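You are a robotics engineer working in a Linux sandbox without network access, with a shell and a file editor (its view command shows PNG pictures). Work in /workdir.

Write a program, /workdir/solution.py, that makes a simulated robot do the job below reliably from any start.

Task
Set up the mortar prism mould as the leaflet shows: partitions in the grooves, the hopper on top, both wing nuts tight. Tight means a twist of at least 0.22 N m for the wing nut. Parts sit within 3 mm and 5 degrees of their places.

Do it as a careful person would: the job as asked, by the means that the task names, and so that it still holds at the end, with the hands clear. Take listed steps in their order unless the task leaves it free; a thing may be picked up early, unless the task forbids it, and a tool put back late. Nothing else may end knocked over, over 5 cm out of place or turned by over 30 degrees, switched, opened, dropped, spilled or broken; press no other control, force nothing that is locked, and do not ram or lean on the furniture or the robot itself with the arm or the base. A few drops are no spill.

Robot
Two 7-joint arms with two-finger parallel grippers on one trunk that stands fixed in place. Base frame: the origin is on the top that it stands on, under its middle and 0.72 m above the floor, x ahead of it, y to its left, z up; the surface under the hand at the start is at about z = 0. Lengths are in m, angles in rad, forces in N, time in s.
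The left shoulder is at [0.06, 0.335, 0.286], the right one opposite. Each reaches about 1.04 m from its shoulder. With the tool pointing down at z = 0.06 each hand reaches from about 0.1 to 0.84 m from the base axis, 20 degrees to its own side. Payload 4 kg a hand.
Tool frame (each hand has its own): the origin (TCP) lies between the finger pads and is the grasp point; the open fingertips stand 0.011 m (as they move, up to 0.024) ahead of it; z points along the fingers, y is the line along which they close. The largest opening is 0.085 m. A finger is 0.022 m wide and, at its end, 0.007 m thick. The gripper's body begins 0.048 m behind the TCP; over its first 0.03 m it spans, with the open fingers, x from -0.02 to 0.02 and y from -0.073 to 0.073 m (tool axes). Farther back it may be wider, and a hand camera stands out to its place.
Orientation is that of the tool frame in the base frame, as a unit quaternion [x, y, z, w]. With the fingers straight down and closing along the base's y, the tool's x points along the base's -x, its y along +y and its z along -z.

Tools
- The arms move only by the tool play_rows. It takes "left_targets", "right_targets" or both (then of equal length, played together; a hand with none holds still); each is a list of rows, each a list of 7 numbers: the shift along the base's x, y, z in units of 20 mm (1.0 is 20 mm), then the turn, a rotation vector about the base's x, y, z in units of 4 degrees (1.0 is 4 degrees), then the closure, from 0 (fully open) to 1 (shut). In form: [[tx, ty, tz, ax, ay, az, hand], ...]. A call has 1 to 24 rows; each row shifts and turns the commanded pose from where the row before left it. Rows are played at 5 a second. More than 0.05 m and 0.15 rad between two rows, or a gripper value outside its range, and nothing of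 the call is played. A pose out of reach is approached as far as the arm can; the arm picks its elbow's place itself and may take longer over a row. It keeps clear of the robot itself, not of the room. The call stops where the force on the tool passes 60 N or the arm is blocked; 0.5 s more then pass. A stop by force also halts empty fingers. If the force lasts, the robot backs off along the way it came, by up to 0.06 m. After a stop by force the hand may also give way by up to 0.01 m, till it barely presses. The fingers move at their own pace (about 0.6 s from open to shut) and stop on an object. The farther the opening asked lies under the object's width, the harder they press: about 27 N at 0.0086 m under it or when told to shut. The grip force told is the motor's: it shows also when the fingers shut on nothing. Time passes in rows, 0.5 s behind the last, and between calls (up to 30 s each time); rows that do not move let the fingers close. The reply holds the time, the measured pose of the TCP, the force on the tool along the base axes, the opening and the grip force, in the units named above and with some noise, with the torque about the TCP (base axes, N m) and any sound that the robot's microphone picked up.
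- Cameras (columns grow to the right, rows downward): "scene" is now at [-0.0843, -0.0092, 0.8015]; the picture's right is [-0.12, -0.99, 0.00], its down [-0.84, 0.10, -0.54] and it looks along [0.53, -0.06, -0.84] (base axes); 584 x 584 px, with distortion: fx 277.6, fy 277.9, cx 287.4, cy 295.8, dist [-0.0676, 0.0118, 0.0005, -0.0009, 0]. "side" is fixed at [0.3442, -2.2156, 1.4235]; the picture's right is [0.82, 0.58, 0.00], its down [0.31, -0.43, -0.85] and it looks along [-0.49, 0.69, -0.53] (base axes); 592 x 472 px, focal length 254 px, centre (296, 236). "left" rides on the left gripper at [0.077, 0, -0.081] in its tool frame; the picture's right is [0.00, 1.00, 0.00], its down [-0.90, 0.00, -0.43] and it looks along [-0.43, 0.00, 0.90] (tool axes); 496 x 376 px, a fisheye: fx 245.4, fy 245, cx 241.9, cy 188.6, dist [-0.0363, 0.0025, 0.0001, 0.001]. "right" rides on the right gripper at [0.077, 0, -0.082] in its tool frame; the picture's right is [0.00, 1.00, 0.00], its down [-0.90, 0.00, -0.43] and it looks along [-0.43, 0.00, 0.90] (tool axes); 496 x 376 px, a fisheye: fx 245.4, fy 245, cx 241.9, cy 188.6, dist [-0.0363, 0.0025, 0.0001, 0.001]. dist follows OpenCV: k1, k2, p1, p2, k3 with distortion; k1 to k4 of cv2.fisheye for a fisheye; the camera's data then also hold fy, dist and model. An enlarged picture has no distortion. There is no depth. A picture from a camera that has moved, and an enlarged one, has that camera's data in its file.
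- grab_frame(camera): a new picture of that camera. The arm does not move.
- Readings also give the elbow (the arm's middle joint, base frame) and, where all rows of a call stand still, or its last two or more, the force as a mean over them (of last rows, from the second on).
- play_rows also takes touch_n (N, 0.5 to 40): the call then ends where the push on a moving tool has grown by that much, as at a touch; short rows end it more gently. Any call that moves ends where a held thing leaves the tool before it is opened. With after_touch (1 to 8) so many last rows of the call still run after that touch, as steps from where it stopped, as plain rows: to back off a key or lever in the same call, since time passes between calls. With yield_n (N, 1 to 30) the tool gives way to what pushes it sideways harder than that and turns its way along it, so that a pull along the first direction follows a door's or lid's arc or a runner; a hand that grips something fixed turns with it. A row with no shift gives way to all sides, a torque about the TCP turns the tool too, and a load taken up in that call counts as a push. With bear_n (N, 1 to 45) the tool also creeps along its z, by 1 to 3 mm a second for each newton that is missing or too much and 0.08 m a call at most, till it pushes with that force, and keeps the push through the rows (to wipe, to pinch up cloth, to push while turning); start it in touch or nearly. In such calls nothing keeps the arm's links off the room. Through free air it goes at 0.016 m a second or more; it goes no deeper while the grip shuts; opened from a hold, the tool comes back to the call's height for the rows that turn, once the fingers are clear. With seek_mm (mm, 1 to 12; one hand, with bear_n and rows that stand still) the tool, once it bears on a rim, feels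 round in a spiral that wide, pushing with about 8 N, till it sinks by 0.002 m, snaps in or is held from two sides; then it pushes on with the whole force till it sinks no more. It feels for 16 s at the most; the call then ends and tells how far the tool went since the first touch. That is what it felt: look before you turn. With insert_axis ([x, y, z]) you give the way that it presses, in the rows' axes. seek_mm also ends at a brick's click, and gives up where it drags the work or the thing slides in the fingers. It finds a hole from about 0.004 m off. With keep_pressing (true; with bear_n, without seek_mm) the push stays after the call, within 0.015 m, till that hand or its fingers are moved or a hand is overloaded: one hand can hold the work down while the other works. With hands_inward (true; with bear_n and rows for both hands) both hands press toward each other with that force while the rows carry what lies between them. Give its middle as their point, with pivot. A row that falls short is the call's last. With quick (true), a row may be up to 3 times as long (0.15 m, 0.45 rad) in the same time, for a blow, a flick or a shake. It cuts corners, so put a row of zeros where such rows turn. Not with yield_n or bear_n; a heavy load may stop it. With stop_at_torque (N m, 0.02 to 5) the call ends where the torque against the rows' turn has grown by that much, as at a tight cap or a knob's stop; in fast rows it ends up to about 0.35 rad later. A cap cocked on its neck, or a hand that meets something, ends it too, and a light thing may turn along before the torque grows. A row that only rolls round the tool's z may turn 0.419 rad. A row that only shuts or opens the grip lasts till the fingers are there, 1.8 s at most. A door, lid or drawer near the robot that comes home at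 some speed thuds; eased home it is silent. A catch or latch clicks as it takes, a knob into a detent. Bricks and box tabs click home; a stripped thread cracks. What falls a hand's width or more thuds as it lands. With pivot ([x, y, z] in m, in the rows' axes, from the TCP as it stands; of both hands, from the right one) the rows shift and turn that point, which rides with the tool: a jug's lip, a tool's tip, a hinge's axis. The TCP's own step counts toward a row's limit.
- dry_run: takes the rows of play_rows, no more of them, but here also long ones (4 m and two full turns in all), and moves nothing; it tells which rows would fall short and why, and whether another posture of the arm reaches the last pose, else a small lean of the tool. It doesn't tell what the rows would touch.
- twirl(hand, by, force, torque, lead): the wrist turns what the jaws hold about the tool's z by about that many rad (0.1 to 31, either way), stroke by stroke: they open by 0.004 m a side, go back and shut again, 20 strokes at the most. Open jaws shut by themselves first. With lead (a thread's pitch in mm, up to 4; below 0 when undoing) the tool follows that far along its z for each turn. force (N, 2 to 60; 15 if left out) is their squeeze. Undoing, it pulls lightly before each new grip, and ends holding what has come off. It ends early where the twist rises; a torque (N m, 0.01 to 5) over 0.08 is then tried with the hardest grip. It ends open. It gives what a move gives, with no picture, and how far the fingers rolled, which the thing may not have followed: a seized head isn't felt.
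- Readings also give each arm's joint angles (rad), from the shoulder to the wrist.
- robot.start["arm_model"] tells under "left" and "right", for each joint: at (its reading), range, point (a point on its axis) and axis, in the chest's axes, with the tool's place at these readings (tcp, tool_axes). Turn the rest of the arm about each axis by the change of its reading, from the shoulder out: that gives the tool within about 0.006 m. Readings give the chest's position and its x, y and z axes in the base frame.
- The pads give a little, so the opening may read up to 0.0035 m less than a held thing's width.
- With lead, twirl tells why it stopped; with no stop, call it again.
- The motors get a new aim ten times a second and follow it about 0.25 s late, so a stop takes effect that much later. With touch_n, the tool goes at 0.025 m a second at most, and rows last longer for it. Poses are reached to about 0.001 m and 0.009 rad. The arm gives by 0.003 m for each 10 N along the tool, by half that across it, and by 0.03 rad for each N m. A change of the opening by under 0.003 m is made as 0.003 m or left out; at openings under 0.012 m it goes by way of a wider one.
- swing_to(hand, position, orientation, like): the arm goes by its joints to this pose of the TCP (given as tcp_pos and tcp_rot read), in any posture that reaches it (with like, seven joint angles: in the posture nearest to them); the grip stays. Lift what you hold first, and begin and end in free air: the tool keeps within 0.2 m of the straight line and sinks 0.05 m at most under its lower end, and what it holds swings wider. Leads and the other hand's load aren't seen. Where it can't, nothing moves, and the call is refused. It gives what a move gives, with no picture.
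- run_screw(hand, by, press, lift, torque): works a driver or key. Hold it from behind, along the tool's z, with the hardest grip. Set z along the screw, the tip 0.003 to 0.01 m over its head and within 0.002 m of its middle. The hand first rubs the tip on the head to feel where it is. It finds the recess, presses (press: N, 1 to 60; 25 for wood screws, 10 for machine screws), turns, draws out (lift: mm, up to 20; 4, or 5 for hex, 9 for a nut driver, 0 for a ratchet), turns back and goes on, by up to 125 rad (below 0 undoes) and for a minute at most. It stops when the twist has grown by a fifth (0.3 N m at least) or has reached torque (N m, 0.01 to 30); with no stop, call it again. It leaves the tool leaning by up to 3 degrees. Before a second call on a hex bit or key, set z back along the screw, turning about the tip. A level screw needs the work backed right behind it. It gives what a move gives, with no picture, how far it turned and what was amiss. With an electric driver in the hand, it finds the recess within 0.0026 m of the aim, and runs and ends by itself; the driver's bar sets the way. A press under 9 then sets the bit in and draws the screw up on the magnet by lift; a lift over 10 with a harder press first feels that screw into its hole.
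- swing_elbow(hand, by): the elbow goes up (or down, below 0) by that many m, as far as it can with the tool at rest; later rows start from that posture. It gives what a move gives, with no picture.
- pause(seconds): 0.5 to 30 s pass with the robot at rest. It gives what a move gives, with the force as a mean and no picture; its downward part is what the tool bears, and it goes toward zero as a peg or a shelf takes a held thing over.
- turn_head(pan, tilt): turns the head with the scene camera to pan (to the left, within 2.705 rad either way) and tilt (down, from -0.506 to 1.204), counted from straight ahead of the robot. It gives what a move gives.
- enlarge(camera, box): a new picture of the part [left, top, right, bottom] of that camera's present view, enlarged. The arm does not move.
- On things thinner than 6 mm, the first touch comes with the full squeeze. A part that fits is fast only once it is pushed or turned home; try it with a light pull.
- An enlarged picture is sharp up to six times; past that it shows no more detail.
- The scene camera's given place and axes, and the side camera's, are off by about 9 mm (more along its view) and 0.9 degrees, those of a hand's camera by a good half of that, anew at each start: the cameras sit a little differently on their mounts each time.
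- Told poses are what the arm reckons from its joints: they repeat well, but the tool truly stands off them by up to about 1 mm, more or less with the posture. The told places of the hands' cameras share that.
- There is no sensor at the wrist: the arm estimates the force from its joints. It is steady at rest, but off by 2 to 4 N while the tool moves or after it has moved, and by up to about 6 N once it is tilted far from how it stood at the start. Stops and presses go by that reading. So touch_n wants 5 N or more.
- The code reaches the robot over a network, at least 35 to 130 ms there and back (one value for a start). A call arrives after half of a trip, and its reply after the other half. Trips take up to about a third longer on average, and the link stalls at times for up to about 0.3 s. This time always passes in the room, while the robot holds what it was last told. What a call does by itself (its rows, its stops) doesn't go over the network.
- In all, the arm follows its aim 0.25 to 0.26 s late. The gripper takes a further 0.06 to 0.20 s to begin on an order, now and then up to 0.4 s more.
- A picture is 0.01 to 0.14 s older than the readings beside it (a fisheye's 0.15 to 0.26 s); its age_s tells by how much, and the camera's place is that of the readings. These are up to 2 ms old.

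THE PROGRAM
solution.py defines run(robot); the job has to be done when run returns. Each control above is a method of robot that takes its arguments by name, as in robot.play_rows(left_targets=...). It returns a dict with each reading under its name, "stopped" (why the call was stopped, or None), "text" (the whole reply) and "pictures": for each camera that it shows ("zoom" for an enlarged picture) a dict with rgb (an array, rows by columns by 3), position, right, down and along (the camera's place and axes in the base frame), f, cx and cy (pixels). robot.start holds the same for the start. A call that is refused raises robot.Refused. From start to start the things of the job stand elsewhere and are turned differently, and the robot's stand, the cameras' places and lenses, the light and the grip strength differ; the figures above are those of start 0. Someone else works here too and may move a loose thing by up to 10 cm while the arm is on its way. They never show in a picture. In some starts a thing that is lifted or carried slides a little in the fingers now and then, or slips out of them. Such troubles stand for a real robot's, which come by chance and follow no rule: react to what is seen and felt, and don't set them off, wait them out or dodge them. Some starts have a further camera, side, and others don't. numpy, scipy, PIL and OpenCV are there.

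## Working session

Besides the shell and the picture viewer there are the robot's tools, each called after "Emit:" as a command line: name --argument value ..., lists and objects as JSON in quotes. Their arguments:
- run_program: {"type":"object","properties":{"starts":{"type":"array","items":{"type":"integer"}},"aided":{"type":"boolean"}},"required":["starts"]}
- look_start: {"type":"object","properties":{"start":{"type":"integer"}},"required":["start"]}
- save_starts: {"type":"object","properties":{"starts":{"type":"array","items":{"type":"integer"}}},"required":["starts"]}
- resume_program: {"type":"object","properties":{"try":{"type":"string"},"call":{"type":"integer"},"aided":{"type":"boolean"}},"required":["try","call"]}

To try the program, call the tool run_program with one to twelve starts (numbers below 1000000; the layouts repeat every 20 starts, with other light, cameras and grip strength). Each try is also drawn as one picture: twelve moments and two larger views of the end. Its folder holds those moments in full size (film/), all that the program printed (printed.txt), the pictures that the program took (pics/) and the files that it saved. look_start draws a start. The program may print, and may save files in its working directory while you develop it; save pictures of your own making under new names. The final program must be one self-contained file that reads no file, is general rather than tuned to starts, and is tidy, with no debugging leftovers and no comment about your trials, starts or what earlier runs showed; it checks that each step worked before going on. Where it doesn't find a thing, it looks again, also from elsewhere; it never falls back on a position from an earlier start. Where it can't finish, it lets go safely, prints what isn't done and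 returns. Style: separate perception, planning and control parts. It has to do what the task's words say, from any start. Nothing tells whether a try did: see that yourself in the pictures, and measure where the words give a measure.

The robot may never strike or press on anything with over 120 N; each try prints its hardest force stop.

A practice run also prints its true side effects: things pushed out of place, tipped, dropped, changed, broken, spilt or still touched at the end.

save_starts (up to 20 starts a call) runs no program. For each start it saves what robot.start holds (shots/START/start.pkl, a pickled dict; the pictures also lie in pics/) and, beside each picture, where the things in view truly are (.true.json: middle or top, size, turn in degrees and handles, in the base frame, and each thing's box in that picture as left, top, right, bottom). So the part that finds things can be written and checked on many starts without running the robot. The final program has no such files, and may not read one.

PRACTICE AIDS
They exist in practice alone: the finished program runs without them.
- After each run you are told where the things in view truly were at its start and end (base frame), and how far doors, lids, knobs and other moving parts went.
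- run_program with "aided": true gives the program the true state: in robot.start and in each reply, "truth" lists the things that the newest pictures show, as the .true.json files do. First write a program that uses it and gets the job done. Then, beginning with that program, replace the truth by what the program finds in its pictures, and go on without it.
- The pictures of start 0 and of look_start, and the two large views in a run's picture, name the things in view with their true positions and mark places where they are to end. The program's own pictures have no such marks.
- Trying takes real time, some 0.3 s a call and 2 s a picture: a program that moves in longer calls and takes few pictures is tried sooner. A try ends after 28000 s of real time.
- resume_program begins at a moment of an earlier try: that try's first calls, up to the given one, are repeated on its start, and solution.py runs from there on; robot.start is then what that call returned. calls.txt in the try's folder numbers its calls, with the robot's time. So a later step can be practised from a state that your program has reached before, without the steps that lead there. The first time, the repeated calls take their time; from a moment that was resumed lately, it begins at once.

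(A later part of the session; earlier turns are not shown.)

```bash
cd /workdir/dev; cat src/t_control.py src/v_survey.py src/r_scene.py
```

```text
# ======================================================================
# Control: one arm with its gripper and camera
# ======================================================================

STRETCH = 9


class Setback(Exception):
    """A step did not go as planned."""


class Lost(Setback):
    """A part is not where it was thought to be."""


class Link:
    """The connection to the robot, with its newest readings."""

    def __init__(self, robot):
        self.robot, self.readings = robot, dict(robot.start)

    def call(self, name, **arguments):
        try:
            reply = getattr(self.robot, name)(**arguments)
        except self.robot.Refused as refusal:
            raise Setback(f"{name} was refused: {refusal}") from None
        self.readings.update(reply)
        return reply


class Held:
    """A part in the jaws: its pose in the tool frame, and the least opening that still holds it."""

    def __init__(self, kind, grip, in_tool):
        self.kind, self.grip, self.in_tool, self.least = kind, grip, in_tool, 0.6 * grip.width - 2 * MM


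class Arm:
    def __init__(self, link, side):
        self.link, self.side = link, side
        start = link.robot.start
        chest = pose(start["chest position"], np.array(start["chest axes"]).T)
        self.kinematics = Kinematics(start["arm_model"][side], chest)
        self.mount = Mount()
        self.lens = View(start["pictures"][side], Mount())
        self.lens_in_tool = inverse(self.pose) @ self.lens.told
        self.closure = 1 - min(self.opening / FULL_OPENING, 1)
        self.held, self.other, self.parked_body, self.base_frame = None, None, None, None

    def reading(self, name):
        return self.link.readings[f"{self.side}_{name}"]

    @property
    def pose(self):
        return pose(self.reading("tcp_pos"), Rotation.from_quat(self.reading("tcp_rot")).as_matrix())

    @property
    def joints(self):
        return np.array(self.reading("joint angles"))

    @property
    def opening(self):
        return float(np.clip(self.reading("opening"), 0, FULL_OPENING))

    @property
    def force(self):
        return np.array(self.reading("ft_force"))

    @property
    def twist(self):
        return self.reading("moment")[2]

    @property
    def part(self):
        """The pose of the held part."""
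        return self.pose @ self.held.in_tool

    def tool_for(self, part):
        """The tool pose that brings the held part to that pose."""
        return part @ inverse(self.held.in_tool)

    def rows_to(self, poses):
        rows, last = [], self.pose
        for T in poses:
            rows.append([*(T[:3, 3] - last[:3, 3]) / 0.02, *rotation_between(last, T) / (4 * DEG), self.closure])
            last = T
        return [[float(v) for v in row] for row in rows]

    def order(self, name, **arguments):
        """One call that moves this arm. Returns why it stopped early, if it did."""
        stopped = self.link.call(name, **arguments)["stopped"]
        if self.held and self.opening < self.held.least:
            name, self.held = self.held.kind.name, None
            raise Lost(f"the {name} slipped out of the jaws")
        return stopped

    def play(self, poses, **options):
        """Lead the tool through the poses. A held part that only shifts in the jaws does not end the move."""
        jolts = 0
        while poses:
            poses = straight(self.pose, poses[0], step=0.048, turn_step=0.145) + poses[1:]
            part, poses = poses[:24], poses[24:]
            stopped = self.order("play_rows", **{f"{self.side}_targets": self.rows_to(part)}, **options)
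            if stopped and "left the tool" in stopped and jolts < 5:
                reached = np.argmin([distance(T, self.pose) + 0.1 * angle_between(T, self.pose) for T in part])
                poses, jolts = part[reached:] + poses, jolts + 1
            elif stopped:
                return stopped
        return None

    def set_opening(self, opening):
        self.closure = float(np.clip(1 - opening / FULL_OPENING, 0, 1))
        self.rest(1)

    def rest(self, rows=2, **options):
        still = [[0.0] * 6 + [self.closure]] * rows
        return self.order("play_rows", **{f"{self.side}_targets": still}, **options)

    def move(self, goal, step=0.03, **options):
        return self.play(straight(self.pose, goal, step=step), **options)

    def roll(self, angle, step=0.27, **options):
        """Turn the tool about its own z."""
        angles = np.linspace(0, angle, int(np.ceil(abs(angle) / step)) + 1)[1:]
        return self.play([self.pose @ turn(Z, a) for a in angles], **options)

    def travel(self, poses, still_clear):
        """Play the poses stretch by stretch, as long as the rest is clear from the posture that the arm has come to."""
        for i in range(0, len(poses), STRETCH):
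            if i and not still_clear(poses[i:]):
                return False
            stopped = self.play(poses[i:i + STRETCH])
            if stopped:
                raise Setback(f"the {self.side} arm was stopped: {stopped}")
        return True

    def swing(self, T, joints):
        stopped = self.order("swing_to", hand=self.side, position=T[:3, 3].tolist(), like=joints.tolist(),
                             orientation=Rotation.from_matrix(T[:3, :3]).as_quat().tolist())
        if stopped and "left the tool" not in stopped:
            raise Setback(f"the {self.side} arm was stopped: {stopped}")
        return not stopped

    def links(self):
        """The arm from its foot to its wrist, as spheres."""
        centres, radii, _ = link_spheres(self.kinematics, self.joints[None])
        x, y, z = self.kinematics.shoulder
        return Spheres(centres[0], radii) + Spheres(lattice([x], [y], np.linspace(0.03, z, 7)), 0.05)

    def hand(self):
        """The hand and what it holds, as spheres in the tool frame."""
        load = self.held.kind.spheres.at(self.held.in_tool) if self.held else Spheres()
        return gripper_spheres(round(self.opening, 3)) + load

    def body(self):
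        return self.links() + self.hand().at(self.pose)

    def view(self, picture):
        return View(picture, self.mount, gripper_solids(self.opening).at(self.pose), self.links() + self.other.body())

    def look_around(self):
        """A whole picture from the hand's camera."""
        return self.view(self.link.call("grab_frame", camera=self.side)["pictures"][self.side])

    def look(self, points, margin=8):
        """An enlarged picture of the points from the hand's camera."""
        pixels = self.lens.project(points, self.pose @ self.lens_in_tool @ self.mount.error)
        size = np.array([self.lens.width, self.lens.height])
        pixels = np.clip(pixels, 0, size)
        low, high = pixels.min(axis=0) - margin, pixels.max(axis=0) + margin
        half = np.clip((high - low).max() / 2, 42, 170)
        middle = np.clip((low + high) / 2, half, size - half)
        frame = [int(v) for v in (*(middle - half), *(middle + half))]
        picture = self.link.call("enlarge", camera=self.side, box=frame)["pictures"]["zoom"]
        return self.view(picture)


# ======================================================================
# Control: travelling and surveying
# ======================================================================

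PARK_OFFSET = 0.4
VANTAGES = ((0.0, 0.28), (0.07, 0.24), (0.03, 0.2))


def downward(x, y, z, yaw):
    """The tool pointing down; at yaw 0 its camera is on the side of the base's +x."""
    return flat_pose(x, y, z, yaw) @ DOWN


class Cell:
    """The two arms and the scene that they work in."""

    def __init__(self, robot):
        self.link, self.scene = Link(robot), Scene()
        self.left, self.right = self.arms = Arm(self.link, "left"), Arm(self.link, "right")
        self.left.other, self.right.other = self.right, self.left
        self.vantages = itertools.cycle(VANTAGES)

    def router(self, arm):
        return Router(arm.kinematics, BENCH + self.scene.obstacles(), arm.other.body(), arm.hand())

    def ease(self, arm):
        """Swing the elbow back where it has wandered to an awkward place."""
        joints = self.router(arm).easier_posture(arm.joints, arm.pose)
        if joints is not None:
            say('  ease',arm.joints.round(1))
            arm.swing(arm.pose, joints)

    def go(self, arm, goals, then=()):
        """Travel to one of the goals, from which the arm can go on through `then`."""
        router = self.router(arm)

        def still_clear(poses):
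            return router.follows(arm.joints, poses) is not None

        for _ in range(5):
            route = router.best_route(arm.joints, arm.pose, goals, then)
            if not route:
                way_out = router.way_out(arm.joints, arm.pose)
                if not way_out:
                    break
                arm.travel(way_out, still_clear)
                continue
            predicted(router, arm, route)
            if (arm.travel(route.before, still_clear) and all(arm.swing(*swing) for swing in route.swings)
                    and arm.travel(route.after, still_clear) and router.follows(arm.joints, [arm.pose], then) is not None):
                return predicted(router, arm)
            say('   replan', arm.joints)
        raise Setback(f"the {arm.side} arm finds no clear way")

    def hover(self, arm, x, y, z, yaw):
        """Bring the tool to about that place, pointing down, and let it come to rest."""
        inward = -np.sign(y - self.scene.base.place[1])
        self.go(arm, [downward(x + dx, y + inward * dy, z, yaw + turned * DEG)
                      for dy in (0, 0.04, 0.08) for dx in (0, 0.05) for turned in (0, -15, 15, -30, 30)])
        arm.rest(1)

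    def park(self, arm):
        """Take the arm well aside of the base plate."""
        x, y, _ = self.scene.base.place
        aside = np.sign(arm.kinematics.shoulder[1])
        if aside * (arm.pose[1, 3] - y) < PARK_OFFSET - 0.09 or arm.pose[2, 3] < 0.23:
            self.hover(arm, x, y + aside * PARK_OFFSET, 0.28, 0)
        self.ease(arm)
        arm.parked_body = arm.body()

    def first_look(self):
        """Find the walls and the base plate, roughly, in the pictures of the start."""
        pictures = self.link.robot.start["pictures"]
        views = [arm.view(pictures[arm.side]) for arm in self.arms]
        views.append(View(pictures["scene"], Mount(), None, self.left.body() + self.right.body()))
        self.scene.room = BenchMap(views).room().grown(0.01)
        bases = [poses[0] for view in views for poses in find_by_colour(view, BASE)]
        base = max(bases, key=lambda thing: thing.score)
        base.frame = flat_pose(*base.place, wrap(yaw_of(base.frame), np.pi))
        self.scene.base = base

    def calibrate(self, arm):
        """Fit the camera's mount, and the base plate, to three close views of the plate."""
        base, views = self.scene.base, []
        for yaw in (np.pi, np.pi / 2, 0):
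            self.hover(arm, *base.place[:2], 0.19, yaw)
            views.append(arm.look(base.points, margin=20))
        found = [poses[0] for view in views for poses in find_by_colour(view, BASE) if poses[0].score > 0.85]
        if found:
            yaw = np.mean([wrap(yaw_of(thing.frame), np.pi) for thing in found])
            base.frame = flat_pose(*np.mean([thing.place for thing in found], axis=0), yaw)
        for reach in (0.008, 0.003):
            base = base.fitted(views, reach, mount=arm.mount)
        if base.score < 0.5:
            raise Setback("the base plate does not show clearly")
        self.scene.base, arm.base_frame = base, base.frame

    def note_seated(self, arm, views):
        """Note the parts that sit in their slots already, as one may that slipped out of the jaws over it."""
        scene = self.scene
        for step in scene.steps:
            for slot in (slot for slot in step if not slot.thing):
                seat = arm.base_frame @ inverse(scene.base.frame) @ scene.seat(slot)
                guesses = [seat] if slot.kind is not NUT else [
                    lifted(seat, -share * NUT_TRAVEL) @ turn(Z, yaw * DEG) for share in (0, 0.5, 1) for yaw in range(0, 180, 20)]
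                slot.thing, _ = find_seated(views, scene, arm.base_frame, slot, guesses)
            if not all(slot.thing for slot in step):
                return

    def survey(self):
        """Look over the whole bench with both hands' cameras, from other places each time, and list the loose parts."""
        scene, views, close = self.scene, [], {arm: [] for arm in self.arms}
        ahead, height = next(self.vantages)
        for arm, steps in ((self.right, (-0.38, -0.19, 0)), (self.left, (0.4, 0.2, 0))):
            self.park(arm.other)
            for yaw, order in ((np.pi, steps), (0, steps[::-1])):
                for step in order:
                    self.hover(arm, scene.base.place[0] + ahead, scene.base.place[1] + step, height, yaw)
                    views.append(arm.look_around())
                    if step == 0 and arm.base_frame is not None:
                        close[arm].append(arm.look(scene.base.points))
                if arm.base_frame is None:
                    self.calibrate(arm)
        self.park(self.left)
        self.note_seated(self.left, close[self.left])
        bench = BenchMap(views)
        if not len(scene.spots):
            scene.room = bench.room().grown(0.005)
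        scene.things = find_parts(views, scene.base, scene.fixed(), scene.wanted())
        scene.spots, scene.elbow_room = bench.elbow_room(union(t.solids for t in scene.things if t.kind.colour))


# ======================================================================
# Planning: the scene, the leaflet's steps, and ways to hold each part
# ======================================================================

BENCH = box(-1, 2, -2, 2, -1, 0)
HALF_TURN = turn(Z, np.pi)


class Slot:
    """A part's place in the base plate's frame. From `depth` above it the part can touch the mould."""

    def __init__(self, kind, seat, depth):
        self.kind, self.seat, self.depth = kind, seat, depth
        self.thing, self.tight = None, False

    @property
    def done(self):
        return bool(self.thing) and (self.tight or self.kind is not NUT)

    @property
    def gap(self):
        """How far a nut on its stud is above its sleeve."""
        return self.thing.pose[2, 3] - SLEEVE_TOP


def leaflet_steps():
    plates, rim = BASE_TOP + PLATE_HEIGHT / 2, BASE_TOP + PLATE_HEIGHT
    ears = rim + EAR_THICKNESS
    return [[Slot(END_PLATE, turn(Z, yaw) @ shift(0, -PIN_Y, plates), PIN_TOP - BASE_TOP) for yaw in (0, np.pi)],
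            [Slot(PARTITION, flat_pose(x, 0, plates, np.pi / 2), PLATE_HEIGHT) for x in GROOVES],
            [Slot(HOPPER, flat_pose(0, 0, rim, np.pi / 2), STUD_TOP - rim)],
            [Slot(SLEEVE, shift(0, y, ears + SLEEVE_HEIGHT / 2), STUD_TOP - ears) for y in (-STUD_Y, STUD_Y)],
            [Slot(NUT, shift(0, y, STUD_TOP - 4 * MM), 4 * MM) for y in (-STUD_Y, STUD_Y)]]


class Scene:
    """What is known of the room, the base plate, the loose parts and those set in their slots."""

    def __init__(self):
        self.room, self.base, self.things = Solids(), None, []
        self.steps, self.failures = leaflet_steps(), []
        self.spots, self.elbow_room = np.empty((0, 3)), np.empty(0)

    @property
    def slots(self):
        return [slot for step in self.steps for slot in step]

    def vacant(self, kind):
        return [slot for slot in self.slots if slot.kind is kind and not slot.thing]

    def open_slots(self):
        """The unfinished slots of the leaflet's first unfinished step."""
        return next(filter(None, ([slot for slot in step if not slot.done] for step in self.steps)), [])

    def assembled(self):
        return [self.base] + [slot.thing for slot in self.slots if slot.thing]

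    def wanted(self):
        return {kind: len(self.vacant(kind)) for kind in PARTS}

    def fixed(self):
        return self.room + union(thing.solids for thing in self.assembled())

    def obstacles(self, without=None):
        return self.fixed() + union(thing.solids for thing in self.things if thing is not without)

    def mould(self):
        """All that is assembled, as one shape in the base plate's frame."""
        back = inverse(self.base.frame)
        return Group([(thing.kind.shape, back @ thing.pose) for thing in self.assembled()])

    def seat(self, slot):
        """Where the slot's part has to go. Partitions follow the end plates, which have play on their pins."""
        seat = self.base.frame @ slot.seat
        if slot.kind is PARTITION:
            ends = []
            for plate in (other.thing for other in self.steps[0]):
                grooves = apply(plate.pose, [(x, 0, 0) for x in GROOVES])
                ends.append(grooves[np.linalg.norm(grooves - seat[:3, 3], axis=1).argmin()])
            way = ends[1] - ends[0]
            seat = flat_pose(*np.mean(ends, axis=0)[:2], seat[2, 3], np.arctan2(way[1], way[0]))
        return seat

    def bare_round(self, points):
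        """How far the bare bench top reaches round the points, at the least."""
        nearest = np.linalg.norm(self.spots[:, None, :2] - points[::1 + len(points) // 40, :2], axis=2).argmin(axis=0)
        return self.elbow_room[nearest].min()

    def replace(self, thing, other=None):
        self.things = [t for t in self.things if t is not thing] + [other] * bool(other)

    def supposing(self, thing, other):
        """This scene with one loose thing put in another's stead."""
        scene = copy.copy(self)
        scene.replace(thing, other)
        return scene

    def when_due(self, kind):
        """This scene as it will be when the turn of that kind of part has come."""
        scene = copy.copy(self)
        scene.steps = [[copy.copy(slot) for slot in step] for step in self.steps]
        for slot in itertools.takewhile(lambda slot: slot.kind is not kind, scene.slots):
            slot.thing = slot.thing or standing(slot.kind, scene.seat(slot))
            scene.things = [thing for thing in scene.things if thing.kind is not slot.kind]
        return scene


def standing(kind, part):
    """The thing for an upright part at that pose."""
    rest = kind.rests[0]
    frame = part @ inverse(rest.lay)
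    return Thing(kind, rest, frame, 1.0, frame[2, 3] - rest.height)


def symmetries(kind, flips=False):
    """The turns that leave a part looking the same; with `flips`, also those that stand it on its head."""
    count = {END_PLATE: 1, SLEEVE: 12}.get(kind, 2)
    turns = [turn(Z, 2 * np.pi * i / count) for i in range(count)]
    return turns + [S @ turn(Y, np.pi) for S in turns if flips and kind in (SLEEVE, PARTITION)]


class Grip:
    """A way to hold a part. `contact` is the middle of the pads' touch, with the tool's axes, in the part's frame.

    The pads cover the length `bite` of the part, and `width` of it lies between them.
    """

    def __init__(self, contact, bite, width, cost=0.0, rolls=(0,)):
        self.contact, self.bite, self.width, self.cost, self.rolls = contact, bite, width, cost, rolls
        self.tool = self.rolled(0)

    def rolled(self, roll):
        """The tool's pose; with a roll about the part's x, the closing jaws tip the part to suit them."""
        centre = pose(self.contact[:3, 3])
        tip = shift(0, 0, self.bite / 2 - tip_ahead(self.width))
        return centre @ turn(X, roll) @ inverse(centre) @ self.contact @ tip


def from_above(x, top, bite, width, pitch, cost, rolls=(0,)):
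    contact = shift(x, 0, top - bite / 2 * np.cos(pitch)) @ DOWN @ turn(Y, pitch)
    return Grip(contact, bite, width, cost + abs(pitch) / (30 * DEG), rolls)


def grips_for(kind):
    """The grips in which a part can be set into the mould."""
    pitches = np.array([0, -12, 12, -25, 25, -35, 35]) * DEG
    if kind is HOPPER:
        return [from_above(0, HOPPER_HEIGHT, 0.018, 0.056, pitch, 0) for pitch in pitches[:5]]
    if kind is SLEEVE:
        return [from_above(0, SLEEVE_HEIGHT / 2, bite, 2 * SLEEVE_RADIUS, pitch, 200 * (0.016 - bite))
                for bite in (0.016, 0.010) for pitch in (*pitches, -50 * DEG, 50 * DEG)]
    if kind is NUT:
        return [from_above(0, HUB_HEIGHT, 0.010, 2 * HUB_RADIUS, 0, 0)]
    rolls = np.array([0, -10, 10, -18, 18, -26, 26, -34, 34, -42, 42]) * DEG
    grips = [from_above(x, PLATE_HEIGHT / 2, bite, THICKNESS[kind], pitch, 120 * (abs(x) + 0.02 - bite), rolls)
             for x in ((0, -0.012, 0.012) if kind is PARTITION else (0,))
             for bite in (0.020, 0.014) for pitch in pitches]
    turned = [Grip(HALF_TURN @ grip.contact, grip.bite, grip.width, grip.cost, rolls) for grip in grips]
    return grips + turned * (kind is END_PLATE)


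def hub_end_grips():
    """Grips for a nut on its side: on the end faces of its hub, above the thin wings."""
    axis, grips = shift(0, 0, HUB_HEIGHT / 2) @ turn(X, np.pi / 2), []
    bite, rolls = 4 * MM, np.array([0, -8, 8, -16, 16]) * DEG
    for pitch in (0, -10, 10):
        contact = axis @ turn(Y, pitch * DEG) @ shift(0, 0, bite / 2 - HUB_RADIUS)
        grips += [Grip(contact @ side, bite, HUB_HEIGHT, abs(pitch) / 20, rolls) for side in (np.eye(4), HALF_TURN)]
    return grips
```

```bash
cd /workdir/dev; cat src/d_parts.py src/h_parts.py; cat hooks.py p13.py
```

```text
# ======================================================================
# The parts of the kit
# ======================================================================

BASE_HALF, BASE_TOP = (0.100, 0.145), 0.012
PIN_X, PIN_Y, PIN_TOP = 0.050, 0.087, 0.0263
STUD_Y, STUD_TOP, COLLAR_TOP = 0.128, 0.095, 0.0512
PLATE_HEIGHT = 0.040
END_PLATE_SIZE, PARTITION_SIZE = np.array([(0.180, 0.014, PLATE_HEIGHT), (0.166, 0.010, PLATE_HEIGHT)])
LEAFLET_LEAN = 22 * DEG
GROOVES, GROOVE_WIDTH, GROOVE_DEPTH = (-0.075, -0.025, 0.025, 0.075), 0.0114, 0.0036
HOPPER_HEIGHT, EAR_THICKNESS = 0.028, 0.006
SLEEVE_HEIGHT, SLEEVE_RADIUS = 0.026, 0.011
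HUB_HEIGHT, HUB_RADIUS, NUT_HEIGHT, NUT_SPAN = 0.013, 0.009, 0.025, 0.042
SLEEVE_TOP = BASE_TOP + PLATE_HEIGHT + EAR_THICKNESS + SLEEVE_HEIGHT
NUT_TRAVEL, PITCH = 7 * MM, 1.25 * MM
WING = [(0.009, 0.003), (0.0138, 0.0043), (0.021, 0.015), (0.0205, 0.023), (0.0155, 0.025), (0.009, 0.0135)]


def base_shape():
    """The base plate. Origin: on the table under its middle; the studs lie along y."""
    hx, hy = BASE_HALF
    shape = Shape(box(-hx, hx, -hy, hy, 0, BASE_TOP - 0.5 * MM))
    shape.rectangle(-hx + 0.6 * MM, hx - 0.6 * MM, -hy + 0.6 * MM, hy - 0.6 * MM, BASE_TOP, 5 * MM, 0.4)
    for b in (-1, 1):
        y = b * STUD_Y
        shape.solids += cylinder(0, y, 0.008, 0, COLLAR_TOP) + cylinder(0, y, 0.004, 0, STUD_TOP - MM)
        shape.circle(0, y, 0.0031, STUD_TOP, 12)
        shape.circle(0, y, 0.008, COLLAR_TOP, 24)
        shape.shaft(0, y, 0.004, COLLAR_TOP, STUD_TOP, 12)
        shape.shaft(0, y, 0.008, BASE_TOP, COLLAR_TOP, 6, 0.5)
        for a in (-1, 1):
            shape.solids += cylinder(a * PIN_X, b * PIN_Y, 0.003, 0, PIN_TOP - 2 * MM)
            shape.circle(a * PIN_X, b * PIN_Y, 0.0017, PIN_TOP, 12)
            shape.circle(a * 0.085, b * 0.130, 0.00335, 0.0145, 16)
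            shape.hole(a * 0.085, b * 0.130, 0.0016, 0.0145, 8)
    return shape


def end_plate_shape():
    """An end plate. Origin: its middle; x runs along it, z up, and the grooves face +y."""
    hx, hy, hz = END_PLATE_SIZE / 2
    corners = [(-hx, hy), (-hx, -hy), (hx, -hy), (hx, hy)]
    solids = box(-hx, hx, -hy, hy - GROOVE_DEPTH, -hz, hz)
    for x in GROOVES[::-1]:
        a, b = x + GROOVE_WIDTH / 2, x - GROOVE_WIDTH / 2
        solids += box(corners[-1][0], a, 0, hy, -hz, hz)
        corners += [(a, hy), (a, hy - GROOVE_DEPTH), (b, hy - GROOVE_DEPTH), (b, hy)]
    shape = Shape(solids + box(corners[-1][0], -hx, 0, hy, -hz, hz))
    for z in (-hz, hz):
        shape.outline([(x, y, z) for x, y in corners], 2.5 * MM)
        for x in (-PIN_X, PIN_X):
            shape.hole(x, 0, 0.0034, z, 20)
    for x, y in corners:
        shape.line((x, y, -hz), (x, y, hz), 5 * MM, 0.6)
    return shape


def partition_shape():
    """A partition, with bevelled edges. Origin: its middle; x runs along it, z up."""
    half, bevel = PARTITION_SIZE / 2, MM
    shape = Shape(Solids([np.eye(4)], [half - bevel / 2], [False]))
    for i, a, b in itertools.product(range(3), (-1, 1), (-1, 1)):
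        along, u, v = np.roll(np.eye(3), -i, axis=0) * [[1], [a], [b]]
        middle, end = (u + v) * (half - bevel / 2), along * (half - bevel)
        shape.line(middle - end, middle + end, min(end.sum() / 8, 3 * MM), 1.0, unit(u + v), (u - v) * bevel / 2)
    return shape


def hopper_shape():
    """The hopper. Origin: the middle of its underside; the ears lie along x."""
    top, ear = HOPPER_HEIGHT, EAR_THICKNESS
    shape = Shape(union(box(a * 0.080, a * 0.086, -0.076, 0.076, 0, top)
                        + box(-0.086, 0.086, a * 0.070, a * 0.076, 0, top)
                        + box(-0.086, 0.086, a * 0.022, a * 0.028, 0, top)
                        + box(a * 0.086, a * 0.142, -0.014, 0.014, 0, ear) for a in (-1, 1)))
    shape.rectangle(-0.086, 0.086, -0.076, 0.076, top - 0.3 * MM, 5 * MM)
    for y0, y1 in ((-0.070, -0.028), (-0.022, 0.022), (0.028, 0.070)):
        shape.rectangle(0.080, -0.080, y0, y1, top - 0.3 * MM, 5 * MM)
    for a in (-1, 1):
        for b in (-1, 1):
            shape.line((a * 0.086, b * 0.0138, ear), (a * 0.142, b * 0.0138, ear))
        shape.line((a * 0.1418, -0.014, ear), (a * 0.1418, 0.014, ear))
        shape.hole(a * STUD_Y, 0, 0.005, ear, 20)
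    return shape


def sleeve_shape():
    """A sleeve. Origin: its middle; z is its axis."""
    half = SLEEVE_HEIGHT / 2
    shape = Shape(cylinder(0, 0, SLEEVE_RADIUS, -half, half))
    for z in (-half, half):
        shape.circle(0, 0, SLEEVE_RADIUS - 0.1 * MM, z, 40)
        shape.hole(0, 0, 0.0056, z, 20, 0.5)
    shape.shaft(0, 0, SLEEVE_RADIUS, -half, half, 10)
    return shape


def nut_shape():
    """A wing nut. Origin: the middle of its underside; z is its axis, the wings lie along x."""
    wing = (box(-0.0035, 0.0035, -0.0022, 0.0022, -0.0095, 0.0095).at(shift(0.0145, 0, 0.014) @ turn(Y, 0.54))
            + box(0.016, 0.0205, -0.0022, 0.0022, 0.015, 0.023))
    shape = Shape(cylinder(0, 0, HUB_RADIUS, 0, HUB_HEIGHT) + wing + wing.at(turn(Z, np.pi)))
    for z in (0, HUB_HEIGHT):
        shape.circle(0, 0, HUB_RADIUS - 0.25 * MM, z, 32)
        shape.hole(0, 0, 0.0047, z, 20, 0.7)
    shape.shaft(0, 0, HUB_RADIUS, 0, HUB_HEIGHT, 6)
    for a, y in itertools.product((-1, 1), (-0.0017, 0.0017)):
        for (x0, z0), (x1, z1) in zip(WING, WING[1:]):
            shape.line((a * x0, y, z0), (a * x1, y, z1), 1.5 * MM, 0.7)
    return shape


class Rest:
    """One way in which a part lies on the bench.

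    `lay` is the part's pose in a level frame at `height`; the look repeats after the yaw `period`;
    `play` is how far it may be off this way of lying: in height, and in tilt about x and y.
    """

    def __init__(self, name, shape, lay, height, period, play):
        self.name, self.lay, self.height, self.period, self.play = name, lay, height, period, play
        self.shape = Group([(shape, lay)])
        self.lowest = -self.shape.points[:, 2].min()


class Kind:
    """A kind of part: how many there are, its colour, its shape and the ways it can lie."""

    def __init__(self, name, count, colour, shape, rests):
        self.name, self.count, self.colour, self.shape = name, count, colour, shape
        self.rests = [Rest(label, shape, *details) for label, *details in rests]
        self.spheres = covering_spheres(shape.solids, 0.01)


def plate_kind(name, count, shape, size, faces):
    """`faces` are the quarter turns that lay the plate on a face that looks different."""
    rests = [("upright", np.eye(4), PLATE_HEIGHT / 2 + 3 * MM, len(faces) * np.pi, (5 * MM, 0.02, 0.002))]
    rests += [("flat", turn(X, face * np.pi / 2), size[1] / 2 + MM, np.pi, (4 * MM, 0.08, 0.03)) for face in faces]
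    return Kind(name, count, None, shape, rests)


LEVEL = (0.3 * MM, 0.003, 0.003)
ON_SIDE = turn(X, np.pi / 2)
BASE = Kind("base", 1, "red", base_shape(), [("upright", np.eye(4), 0, np.pi, (0.1 * MM, 1e-4, 1e-4))])
END_PLATE = plate_kind("end plate", 2, end_plate_shape(), END_PLATE_SIZE, (1, -1))
PARTITION = plate_kind("partition", 4, partition_shape(), PARTITION_SIZE, (1,))
HOPPER = Kind("hopper", 1, "green", hopper_shape(), [("upright", np.eye(4), 0, np.pi, (2 * MM, 0.02, 0.01))])
SLEEVE = Kind("sleeve", 2, "black", sleeve_shape(), [
    ("upright", np.eye(4), SLEEVE_HEIGHT / 2, 0, LEVEL), ("lying", ON_SIDE, SLEEVE_RADIUS, np.pi, LEVEL)])
NUT = Kind("wing nut", 2, "gold", nut_shape(), [
    ("upright", shift(0, 0, -0.01), 0.01, np.pi, LEVEL),
    *[("lying", turn(Y, roll) @ ON_SIDE @ shift(0, 0, -0.011), HUB_RADIUS, 2 * np.pi, (0.3 * MM, 0.003, 0.15))
      for roll in (0, -0.3, 0.3)],
    ("on its wings", turn(X, 2.09) @ shift(0, 0, -0.011), 0.0088, 2 * np.pi, (0.5 * MM, 0.03, 0.01))])
THICKNESS = {END_PLATE: END_PLATE_SIZE[1], PARTITION: PARTITION_SIZE[1]}
PARTS = (END_PLATE, PARTITION, HOPPER, SLEEVE, NUT)


def colour_share(views, colour, points):
    """For a two-dimensional array of points, the share of the views that show a colour there."""
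    votes = np.zeros((*points.shape[:2], 2))
    for view in views:
        layers = np.dstack([getattr(view.colours, colour) & view.clear, view.clear]).astype(np.float32)
        steepness = (view.eye[2] - points[..., 2]) / np.linalg.norm(points - view.eye, axis=2)
        votes += steepness[..., None] ** 4 * sample(layers, view.project(points))
    return (votes[..., 0] / (votes[..., 1] + 0.02)).astype(np.float32)


class ColourSlice:
    """A slice through the room at some height over the ground, with each cell's share of a colour.

    The views agree only where a surface of that colour truly lies at that height.
    """

    STEP = 0.002

    def __init__(self, views, colour, height, base, solids):
        xs, ys = np.arange(-0.05, 0.8, self.STEP), np.arange(-0.8, 0.8, self.STEP)
        self.cells = np.stack(np.broadcast_arrays(xs[:, None], ys[None], height), axis=2)
        self.cells[..., 2] += ground_at(base, self.cells)
        self.share, self.solids = colour_share(views, colour, self.cells), solids

    def vacant(self, point):
        return within_reach(point) and self.solids.gaps(point[None] - 0.006 * Z).min() > 3 * MM

    def bars(self, length, width):
        """Level frames of the bars of about that size, with x along them, the clearest first."""
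        size = int(np.hypot(*self.share.shape))
        middle = np.array(self.share.shape[::-1]) / 2
        along, across = round(length / self.STEP) | 1, round(width / self.STEP) | 1
        flank, end = across // 2 + 4, along // 2 + 6
        peaks = []
        for angle in np.arange(0, 180, 3.0):
            M = cv2.getRotationMatrix2D(tuple(middle), angle, 1.0)
            M[:, 2] += size / 2 - middle
            turned = cv2.warpAffine(self.share, M, (size, size))
            strip, cap = cv2.blur(turned, (3, along)), cv2.blur(turned, (across, 5))
            score = (cv2.blur(turned, (across, along))
                     - 0.5 * (np.roll(strip, flank, axis=1) + np.roll(strip, -flank, axis=1))
                     - 0.1 * (np.roll(cap, end, axis=0) + np.roll(cap, -end, axis=0)))
            back = cv2.invertAffineTransform(M)
            for row, column in np.argwhere((score > 0.35) & (score >= cv2.dilate(score, disc(3)))):
                y, x = back @ (column, row, 1) * self.STEP + self.cells[0, 0, [1, 0]]
                peaks.append((score[row, column], x, y, np.arctan2(back[0, 1], back[1, 1])))
        frames, taken = [], Solids()
        spine = np.linspace(-0.45, 0.45, 31)[:, None] * length * X
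        for _, x, y, yaw in sorted(peaks, reverse=True):
            frame = flat_pose(x, y, self.cells[0, 0, 2], yaw)
            if self.vacant(frame[:3, 3]) and taken.gaps(apply(frame, spine)).min(initial=1) > 4 * MM:
                frames.append(frame)
                taken += box(-length / 2, length / 2, -width / 2, width / 2, -1, 1).at(frame)
        return frames


def nearest_views(views, place, count=4):
    """The views that show a place from nearest."""
    showing = [view for view in views if view.sees(place[None])[0]]
    return sorted(showing, key=lambda view: np.linalg.norm(view.eye - place))[:count]


def top_match(views, plate):
    """How well a plate's top face fills a patch of steel, with none round it: 1 at best."""
    hx, hy, hz = np.abs(plate.rest.shape.points).max(axis=0)
    xs, ys = np.linspace(4 * MM - hx, hx - 4 * MM, 40), np.linspace(2.5 * MM - hy, hy - 2.5 * MM, 20)
    lines = [lattice(xs, [b * (hy + out)], [hz]) for out in (-2 * MM, 2.5 * MM) for b in (-1, 1)]
    lines += [lattice([-hx - out, hx + out], ys, [hz]) for out in (-3 * MM, 4 * MM)]
    shares = colour_share(views, "steel", apply(plate.frame, lines))
    return float(shares.mean(axis=1) @ (0.25, 0.25, -0.25, -0.25, 0.5, -0.5))


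def plate_guesses(frame, lying, ground):
    """Every way in which a plate could make a bar at that frame."""
    return [Thing(kind, rest, flat_pose(*frame[:2, 3], ground + rest.height, yaw_of(frame) + yaw), 0, ground)
            for kind in (PARTITION, END_PLATE) for rest in kind.rests if rest.name == lying
            for yaw in np.arange(0, rest.period - 1, np.pi)]


def find_plates(views, base, fixed):
    groups, plates = [], []
    for lying, height, width in (("upright", PLATE_HEIGHT + 2.5 * MM, 0.009), ("flat", 0.012, 0.037)):
        bars = ColourSlice(views, "steel", height, base, fixed).bars(0.166, width)
        groups += [plate_guesses(frame, lying, ground_at(base, frame[:3, 3])) for frame in bars]
    for rivals in groups:
        others = fixed + union(other[0].solids for other in groups if other is not rivals)
        near = nearest_views(views, rivals[0].place)
        fits = [rival.fitted(near, 0.006, others) for rival in rivals]
        for fit in fits:
            fit.score = (fit.score + top_match(near, fit)) / 2
        plates.append(max(fits, key=lambda fit: fit.score))
    return plates


def best_fit(views, rivals, reach, others):
    """Fit the likelier of the silhouette matches to the edges, and keep the best by both measures."""
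    rivals = sorted(rivals, key=lambda rival: -rival.score)
    rivals = [rival for rival in rivals[:5] if rival.score > rivals[0].score - 0.12]
    fits = [rival.fitted(views, reach, others) for rival in rivals]
    for fit, rival in zip(fits, rivals):
        fit.score = (2 * fit.score + rival.score) / 3
    return max(fits, key=lambda fit: fit.score, default=None)


def find_coloured(views, kind, base, others):
    """The hoppers, sleeves or nuts that at least two views agree on."""
    sightings = [poses for view in views for poses in find_by_colour(view, kind, base=base) if poses[0].score > 0.5]
    sightings = [poses for poses in sightings if others.gaps(poses[0].place[None] + 0.01 * Z).min() > 3 * MM]
    sightings.sort(key=lambda poses: -poses[0].score)
    size, found = np.abs(kind.shape.points[:, :2]).max(), []
    while sightings and len(found) < kind.count + 3:
        first = sightings[0][0]
        agreeing = [poses for poses in sightings if distance(poses[0].frame, first.frame) < 0.4 * size + 0.007]
        sightings = [poses for poses in sightings if distance(poses[0].frame, first.frame) > size + 0.007]
        if len(agreeing) > 1:
            rivals = [thing for poses in agreeing[:2] for thing in poses[:3]]
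            found.append(best_fit(nearest_views(views, first.place), rivals, 0.003 + 0.03 * size, others))
    return found


def find_parts(views, base, fixed, wanted):
    """The loose parts. Of look-alikes, those near the base plate are taken to be its own."""

    def likeliest(found):
        def merit(thing):
            return thing.score - max(distance(thing.frame, base.frame) - 0.5, 0)

        found = sorted((thing for thing in found if merit(thing) > 0.48), key=merit, reverse=True)
        return [thing for kind in PARTS for thing in [t for t in found if t.kind is kind][:wanted[kind] + 1]]

    things = likeliest(find_plates(views, base, fixed)) if wanted[END_PLATE] + wanted[PARTITION] else []
    for kind in (HOPPER, SLEEVE, NUT):
        others = fixed + union(thing.solids for thing in things)
        things += likeliest(find_coloured(views, kind, base, others))[:wanted[kind]]
    return things


def recognise(view, thing, others):
    """A thing as a close view shows it, or None if it is not about where it was."""
    kind, frame = thing.kind, thing.frame
    if kind in (SLEEVE, NUT):
        near = [poses for poses in find_by_colour(view, kind, thing.ground) if distance(poses[0].frame, frame) < 0.03]
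        rivals = min(near, key=lambda poses: distance(poses[0].frame, frame), default=[])
        found = best_fit([view], rivals, 0.002, others)
        found = found and found.fitted([view], 0.001, others)
    else:
        rivals = [thing] + (plate_guesses(frame, thing.rest.name, thing.ground) if kind is not HOPPER else [])
        fits = [rival.fitted([view], 0.01, others).fitted([view], 0.003, others) for rival in rivals]
        found = max(fits, key=lambda fit: fit.score + 0.03 * (fit.kind is kind))
    return found if found and found.score > 0.5 else None


def fit_held(views, kind, guess, tool, others, jolted=False):
    """The fit of a part in the jaws, where it may have slid down or swung between the pads.

    A partition is seen edge on, which tells little of its swing; unless jolted, it is taken to be as it was grasped.
    """
    across = tool[:3, 1]
    level = unit(np.cross(across, Z))
    pads = pose(guess[:3, 3], np.c_[level, across, np.cross(level, across)])
    in_pads = inverse(pads) @ guess
    shape = Group([(kind.shape, in_pads)])
    swings = jolted or kind is not PARTITION
    sideways = 3 * MM if jolted or kind in (END_PLATE, HOPPER) else MM
    sigma = [sideways, MM, 4 * MM, 0.012, 0.1 if swings else 0.002, 0.05 if kind is NUT else 0.012]
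    starts = [lifted(pads, -sunk * MM) for sunk in (0, 4, 8, 12)]
    if kind is NUT and tilt_of(guess) < 0.2:
        starts += [start @ turn(Z, yaw * DEG) for start in starts for yaw in (-22, 22)]
        sigma[5] = 0.3
    fits = [fit_shape(views, shape, start, sigma, 0.002, others, prior=pads) for start in starts]
    if jolted or swings and max(fit.support for fit in fits) < 0.75:
        starts = [lifted(pads, -sunk * MM) @ turn(Y, angle * DEG) for angle in (-5, 5, -10, 10, -15, 15) for sunk in (-4, 0, 5)]
        fits += [fit_shape(views, shape, start, sigma, 0.003, others, prior=pads) for start in starts]
    best = max(fits, key=lambda fit: fit.support - 4 * distance(fit.pose, pads))
    best = fit_shape(views, shape, best.pose, sigma, 0.0015, others, prior=pads)
    best.pose = best.pose @ in_pads
    return best


def fit_mould(views, scene, guess, others):
    """The frame of the base plate, by all that shows of the mould as it stands."""
    sigma = [MM, MM, 0.5 * MM, 0.002, 0.002, 0.005]
    fit = fit_shape(views, scene.mould(), guess, sigma, 0.002, others)
    return fit.pose if fit.support > 0.4 else guess


def misfit(kind, part, seat):
    """How far a part is from its seat: in place, and in turn."""
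    if kind in (SLEEVE, NUT):
        return distance(part, seat), min(tilt_of(part), np.pi - tilt_of(part))
    return distance(part, seat), min(angle_between(part @ S, seat) for S in symmetries(kind, flips=True))


def find_seated(views, scene, frame, slot, guesses):
    """The part that sits right in a slot, or None; and its pose for these views' arm, whose `frame` of the base plate is given."""
    kind = slot.kind
    frame = fit_mould(views, scene, frame, kind.shape.solids.at(guesses[0]))
    back, others = scene.base.frame @ inverse(frame), scene.mould().solids.at(frame)
    sigma = [1.5 * MM, 1.5 * MM, MM, 0.01, 0.01, 0.2 if kind is NUT else 0.01]
    fit = max((fit_shape(views, kind.shape, guess, sigma, 0.003, others) for guess in guesses), key=lambda fit: fit.support)
    thing = standing(kind, back @ fit.pose)
    off, turned = misfit(kind, thing.pose, scene.seat(slot))
    say('  seated?', kind.name, round(fit.support, 2), fit.count)
    return thing if fit.support > 0.5 and off < 3.5 * MM + NUT_TRAVEL * (kind is NUT) and turned < 3 * DEG else None, fit.pose


import pickle, time, traceback
STRICT=False; LIMIT=800
np.set_printoptions(precision=4,suppress=True,linewidth=200)
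def six(T): return np.r_[T[:3,3]*1000,Rotation.from_matrix(T[:3,:3]).as_rotvec()/DEG].round(1)
LOG=open('log.txt','w'); NOW={'t':0,'n':0,'p':0}
def say(*a): print('%4d p%d %.0fs'%(NOW['n'],NOW['p'],NOW['t']),*a,file=LOG,flush=True)
def truth(link,name,near=None):
    if 'truth' in link.robot.start:
        t=[x for x in link.call('grab_frame',camera='scene')['truth'] if name in x['name']]
        if near is not None: t=sorted(t,key=lambda x:np.linalg.norm(x['centre']-near[:3,3]))[:1]
        say('     truth',[(x['centre'],x['yaw'],x.get('tilt')) for x in t],'' if near is None else near[:3,3])
_call=Link.call
def call(self,name,**k):
    NOW['n']+=1
    if NOW['t']>LIMIT: raise RuntimeError('time')
    r=_call(self,name,**k); NOW['t']=r.get('time_s',NOW['t']); NOW['p']+=name in('grab_frame','enlarge')
    NOW.setdefault('truth',{}).update({(NOW['p'],i):x for i,x in enumerate(r.get('truth') or [])} if name=='grab_frame' else {})
    extra=[l[:130] for l in r.get('text','').split('\n') if l and not l.startswith(('left','right','chest','head','time_s','picture')) and 'as much as was asked' not in l]
    if extra and name not in('grab_frame','enlarge'): say('  !',name,*extra)
    return r
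Link.call=call
def slim(v): return dict(rgb=v.rgb,told=v.told,f=v.f,centre=v.centre,model=v.model,dist=v.dist,blinds=(v.blinds.poses,v.blinds.halves,v.blinds.rounds),arms=(v.arms.centres,v.arms.radii),error=v.mount.error,mount=id(v.mount))
def slim_thing(t): return ((BASE,*PARTS).index(t.kind),t.kind.rests.index(t.rest),t.frame,t.score,t.ground)
def fat_thing(a,b,*c): k=(BASE,*PARTS)[a]; return Thing(k,k.rests[b],*c)
def keep(name,views,**k): pickle.dump(dict(views=[slim(v) for v in views],**k),open('v%03d_%s.pkl'%(NOW['p'],name),'wb'))
def wrap_fn(owner,name,after):
    f=owner[name] if isinstance(owner,dict) else getattr(owner,name)
    def g(*a,**k):
        r=f(*a,**k); after(r,*a); return r
    owner.__setitem__(name,g) if isinstance(owner,dict) else setattr(owner,name,g)
def th(t): return t and '%s %s (%.4f %.4f %.4f) %.0f s%.2f'%(t.kind.name,t.rest.name,*t.place,yaw_of(t.frame)/DEG,t.score)
def desc(p):
    if not p: return 'NONE'
    if not isinstance(p,Transfer): return type(p).__name__+' '+p.arm.side
    g=p.grip; return '%s %s pitch%.0f roll%.0f bite%.0f open%.0f c%.1f'%(p.arm.side,'-> '+th(p.result) if p.result else 'slot',np.arcsin(g.contact[0,2])/DEG,np.arcsin(p.pick.tool[2,1])/DEG,g.bite*1e3,p.pick.opening*1e3,p.cost)
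wrap_fn(Arm,'swing',lambda r,a,T,q: say('  swing',a.side,a.pose[:3,3],a.joints.round(1)))
PRED={}; TRAILS=open('trails.pkl','wb')
def predicted(router,arm,route=None):
    if route is not None: PRED['q']=None if route.swings else router.trace(arm.joints[None],route.before)[0][0,-1]
    elif PRED['q'] is not None:
        e=arm.kinematics.forward(np.array([PRED['q'],arm.joints]))[1][:,3]
        if np.linalg.norm(e[0]-e[1])>0.03: say('   elbow off',e[1]-e[0],PRED['q'].round(2),arm.joints.round(2))
_rows=Arm.rows_to
def rows_to(self,poses):
    pickle.dump((self.side,self.joints,self.pose,np.array(poses)),TRAILS); TRAILS.flush(); return _rows(self,poses)
Arm.rows_to=rows_to
wrap_fn(Cell,'calibrate',lambda r,c,a: say('cal',six(a.base_frame),round(c.scene.base.score,2),six(a.mount.error)))
def _parts(r,views,base,fixed,wanted):
    say('survey','; '.join(th(t) for t in r)); pickle.dump(dict(truth=NOW.get('truth'),views=[slim(v) for v in views],base=base.frame,fixed=fixed.__dict__),open('survey%03d.pkl'%NOW['p'],'wb'))
wrap_fn(globals(),'find_parts',_parts)
def _rec(r,view,thing,others): say(' see',th(r),'was',six(inverse(thing.frame)@r.frame) if r else th(thing)); keep('see',[view],thing=slim_thing(thing),others=others.__dict__)
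wrap_fn(globals(),'recognise',_rec)
def _held(r,view,kind,guess,tool,others,*a): say('  held',six(inverse(guess)@r.pose),round(r.support,2),r.count); keep('held',view,kind=kind.name,guess=guess,tool=tool,others=others.__dict__)
wrap_fn(globals(),'fit_held',_held)
wrap_fn(globals(),'fit_mould',lambda r,view,scene,guess,o: say('  mould',six(inverse(guess)@r),'FAILED'*(r is guess)))
wrap_fn(Fitter,'line_up',lambda r,*a: say('PLAN',desc(r)))
wrap_fn(Fitter,'grasp',lambda r,f,p: say('  grasp w=%.4f'%p.arm.opening,p.arm.reading('grasp_force')))
wrap_fn(Arm,'set_opening',lambda r,a,o: TRACE and say('  open',o,a.opening))
TRACE=False
wrap_fn(Fitter,'lower_into',lambda r,f,arm,slot,goal,o: say('  lowered',six(inverse(r)@arm.part),arm.force))
def self_link(arm): return arm.link
wrap_fn(globals(),'find_seated',lambda r,views,scene,frame,slot,g: keep('seated%d'%scene.slots.index(slot),views,frame=frame,guesses=g))
_misfit=misfit
def misfit(kind,part,seat):
    r=_misfit(kind,part,seat); say('  misfit',kind.name,(part[:3,3]-seat[:3,3])*1e3,'%.1f'%(r[1]/DEG)); return r
def checkpoint(f):
    sc=f.scene
    pickle.dump(dict(room=sc.room.__dict__,base=slim_thing(sc.base),things=[slim_thing(t) for t in sc.things],slots=[(s.seat,s.thing and slim_thing(s.thing)) for s in sc.slots],spots=(sc.spots,sc.elbow_room),arms=[(a.mount.error,a.base_frame,a.parked_body.__dict__) for a in f.arms],n=NOW['n']),open('state%04d.pkl'%NOW['n'],'wb'))
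def restore(f,path):
    d=pickle.load(open(path,'rb')); sc=f.scene
    sc.room=Solids(**d['room']); sc.base=fat_thing(*d['base']); sc.things=[fat_thing(*t) for t in d['things']]; sc.spots,sc.elbow_room=d['spots']; NOW['n']=d['n']
    for s,(seat,t) in zip(sc.slots,d['slots']): s.seat,s.thing=seat,t and fat_thing(*t)
    for a,(e,b,pb) in zip(f.arms,d['arms']): a.mount.error,a.base_frame,a.parked_body=e,b,Spheres(**pb)
_go=Cell.go
def go(self,arm,goals,then=()):
    try: _go(self,arm,goals,then)
    except Setback:
        pickle.dump(dict(side=arm.side,q=arm.joints,pose=arm.pose,goals=goals,then=then,solids=(BENCH+self.scene.obstacles()).__dict__,other=arm.other.body().__dict__,hand=arm.hand().__dict__),open('go%04d.pkl'%NOW['n'],'wb')); raise
Cell.go=go
_move=Job.move
def move(self,*a): checkpoint(self.fitter); say('----'); _move(self,*a)
Job.move=move
_run=run
def run(robot):
    try:
        for c in ('left','right','scene'):
            if c not in robot.start.setdefault('pictures',{}): robot.start['pictures'][c]=robot.grab_frame(camera=c)['pictures'][c]
        _run(robot); say('END')
    except Exception: say(traceback.format_exc())
LIMIT=1250
_jrun=Job.run
def jrun(self):
    f=self.fitter; restore(f,'/workdir/runs/040_start2/state0377.pkl'); self.surveyed=True
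    f.first_look=lambda: None
    _pt=Fitter.pull_tight
    def pt(arm):
        r=_pt(arm); y0=yaw_of(arm.pose)
        if r[1]:
            for k in range(10):
                tr=[x['yaw'] for x in f.link.call('grab_frame',camera='scene')['truth'] if 'nut' in x['name'] and np.linalg.norm(x['centre']-arm.pose[:3,3])<.05]
                say('more',round(wrap(y0-yaw_of(arm.pose))/DEG,1),arm.opening,arm.twist,tr)
                if arm.twist>1.0: break
                arm.roll(0.04)
        return r
    f.pull_tight=pt
    _jrun(self)
Job.run=jrun
```

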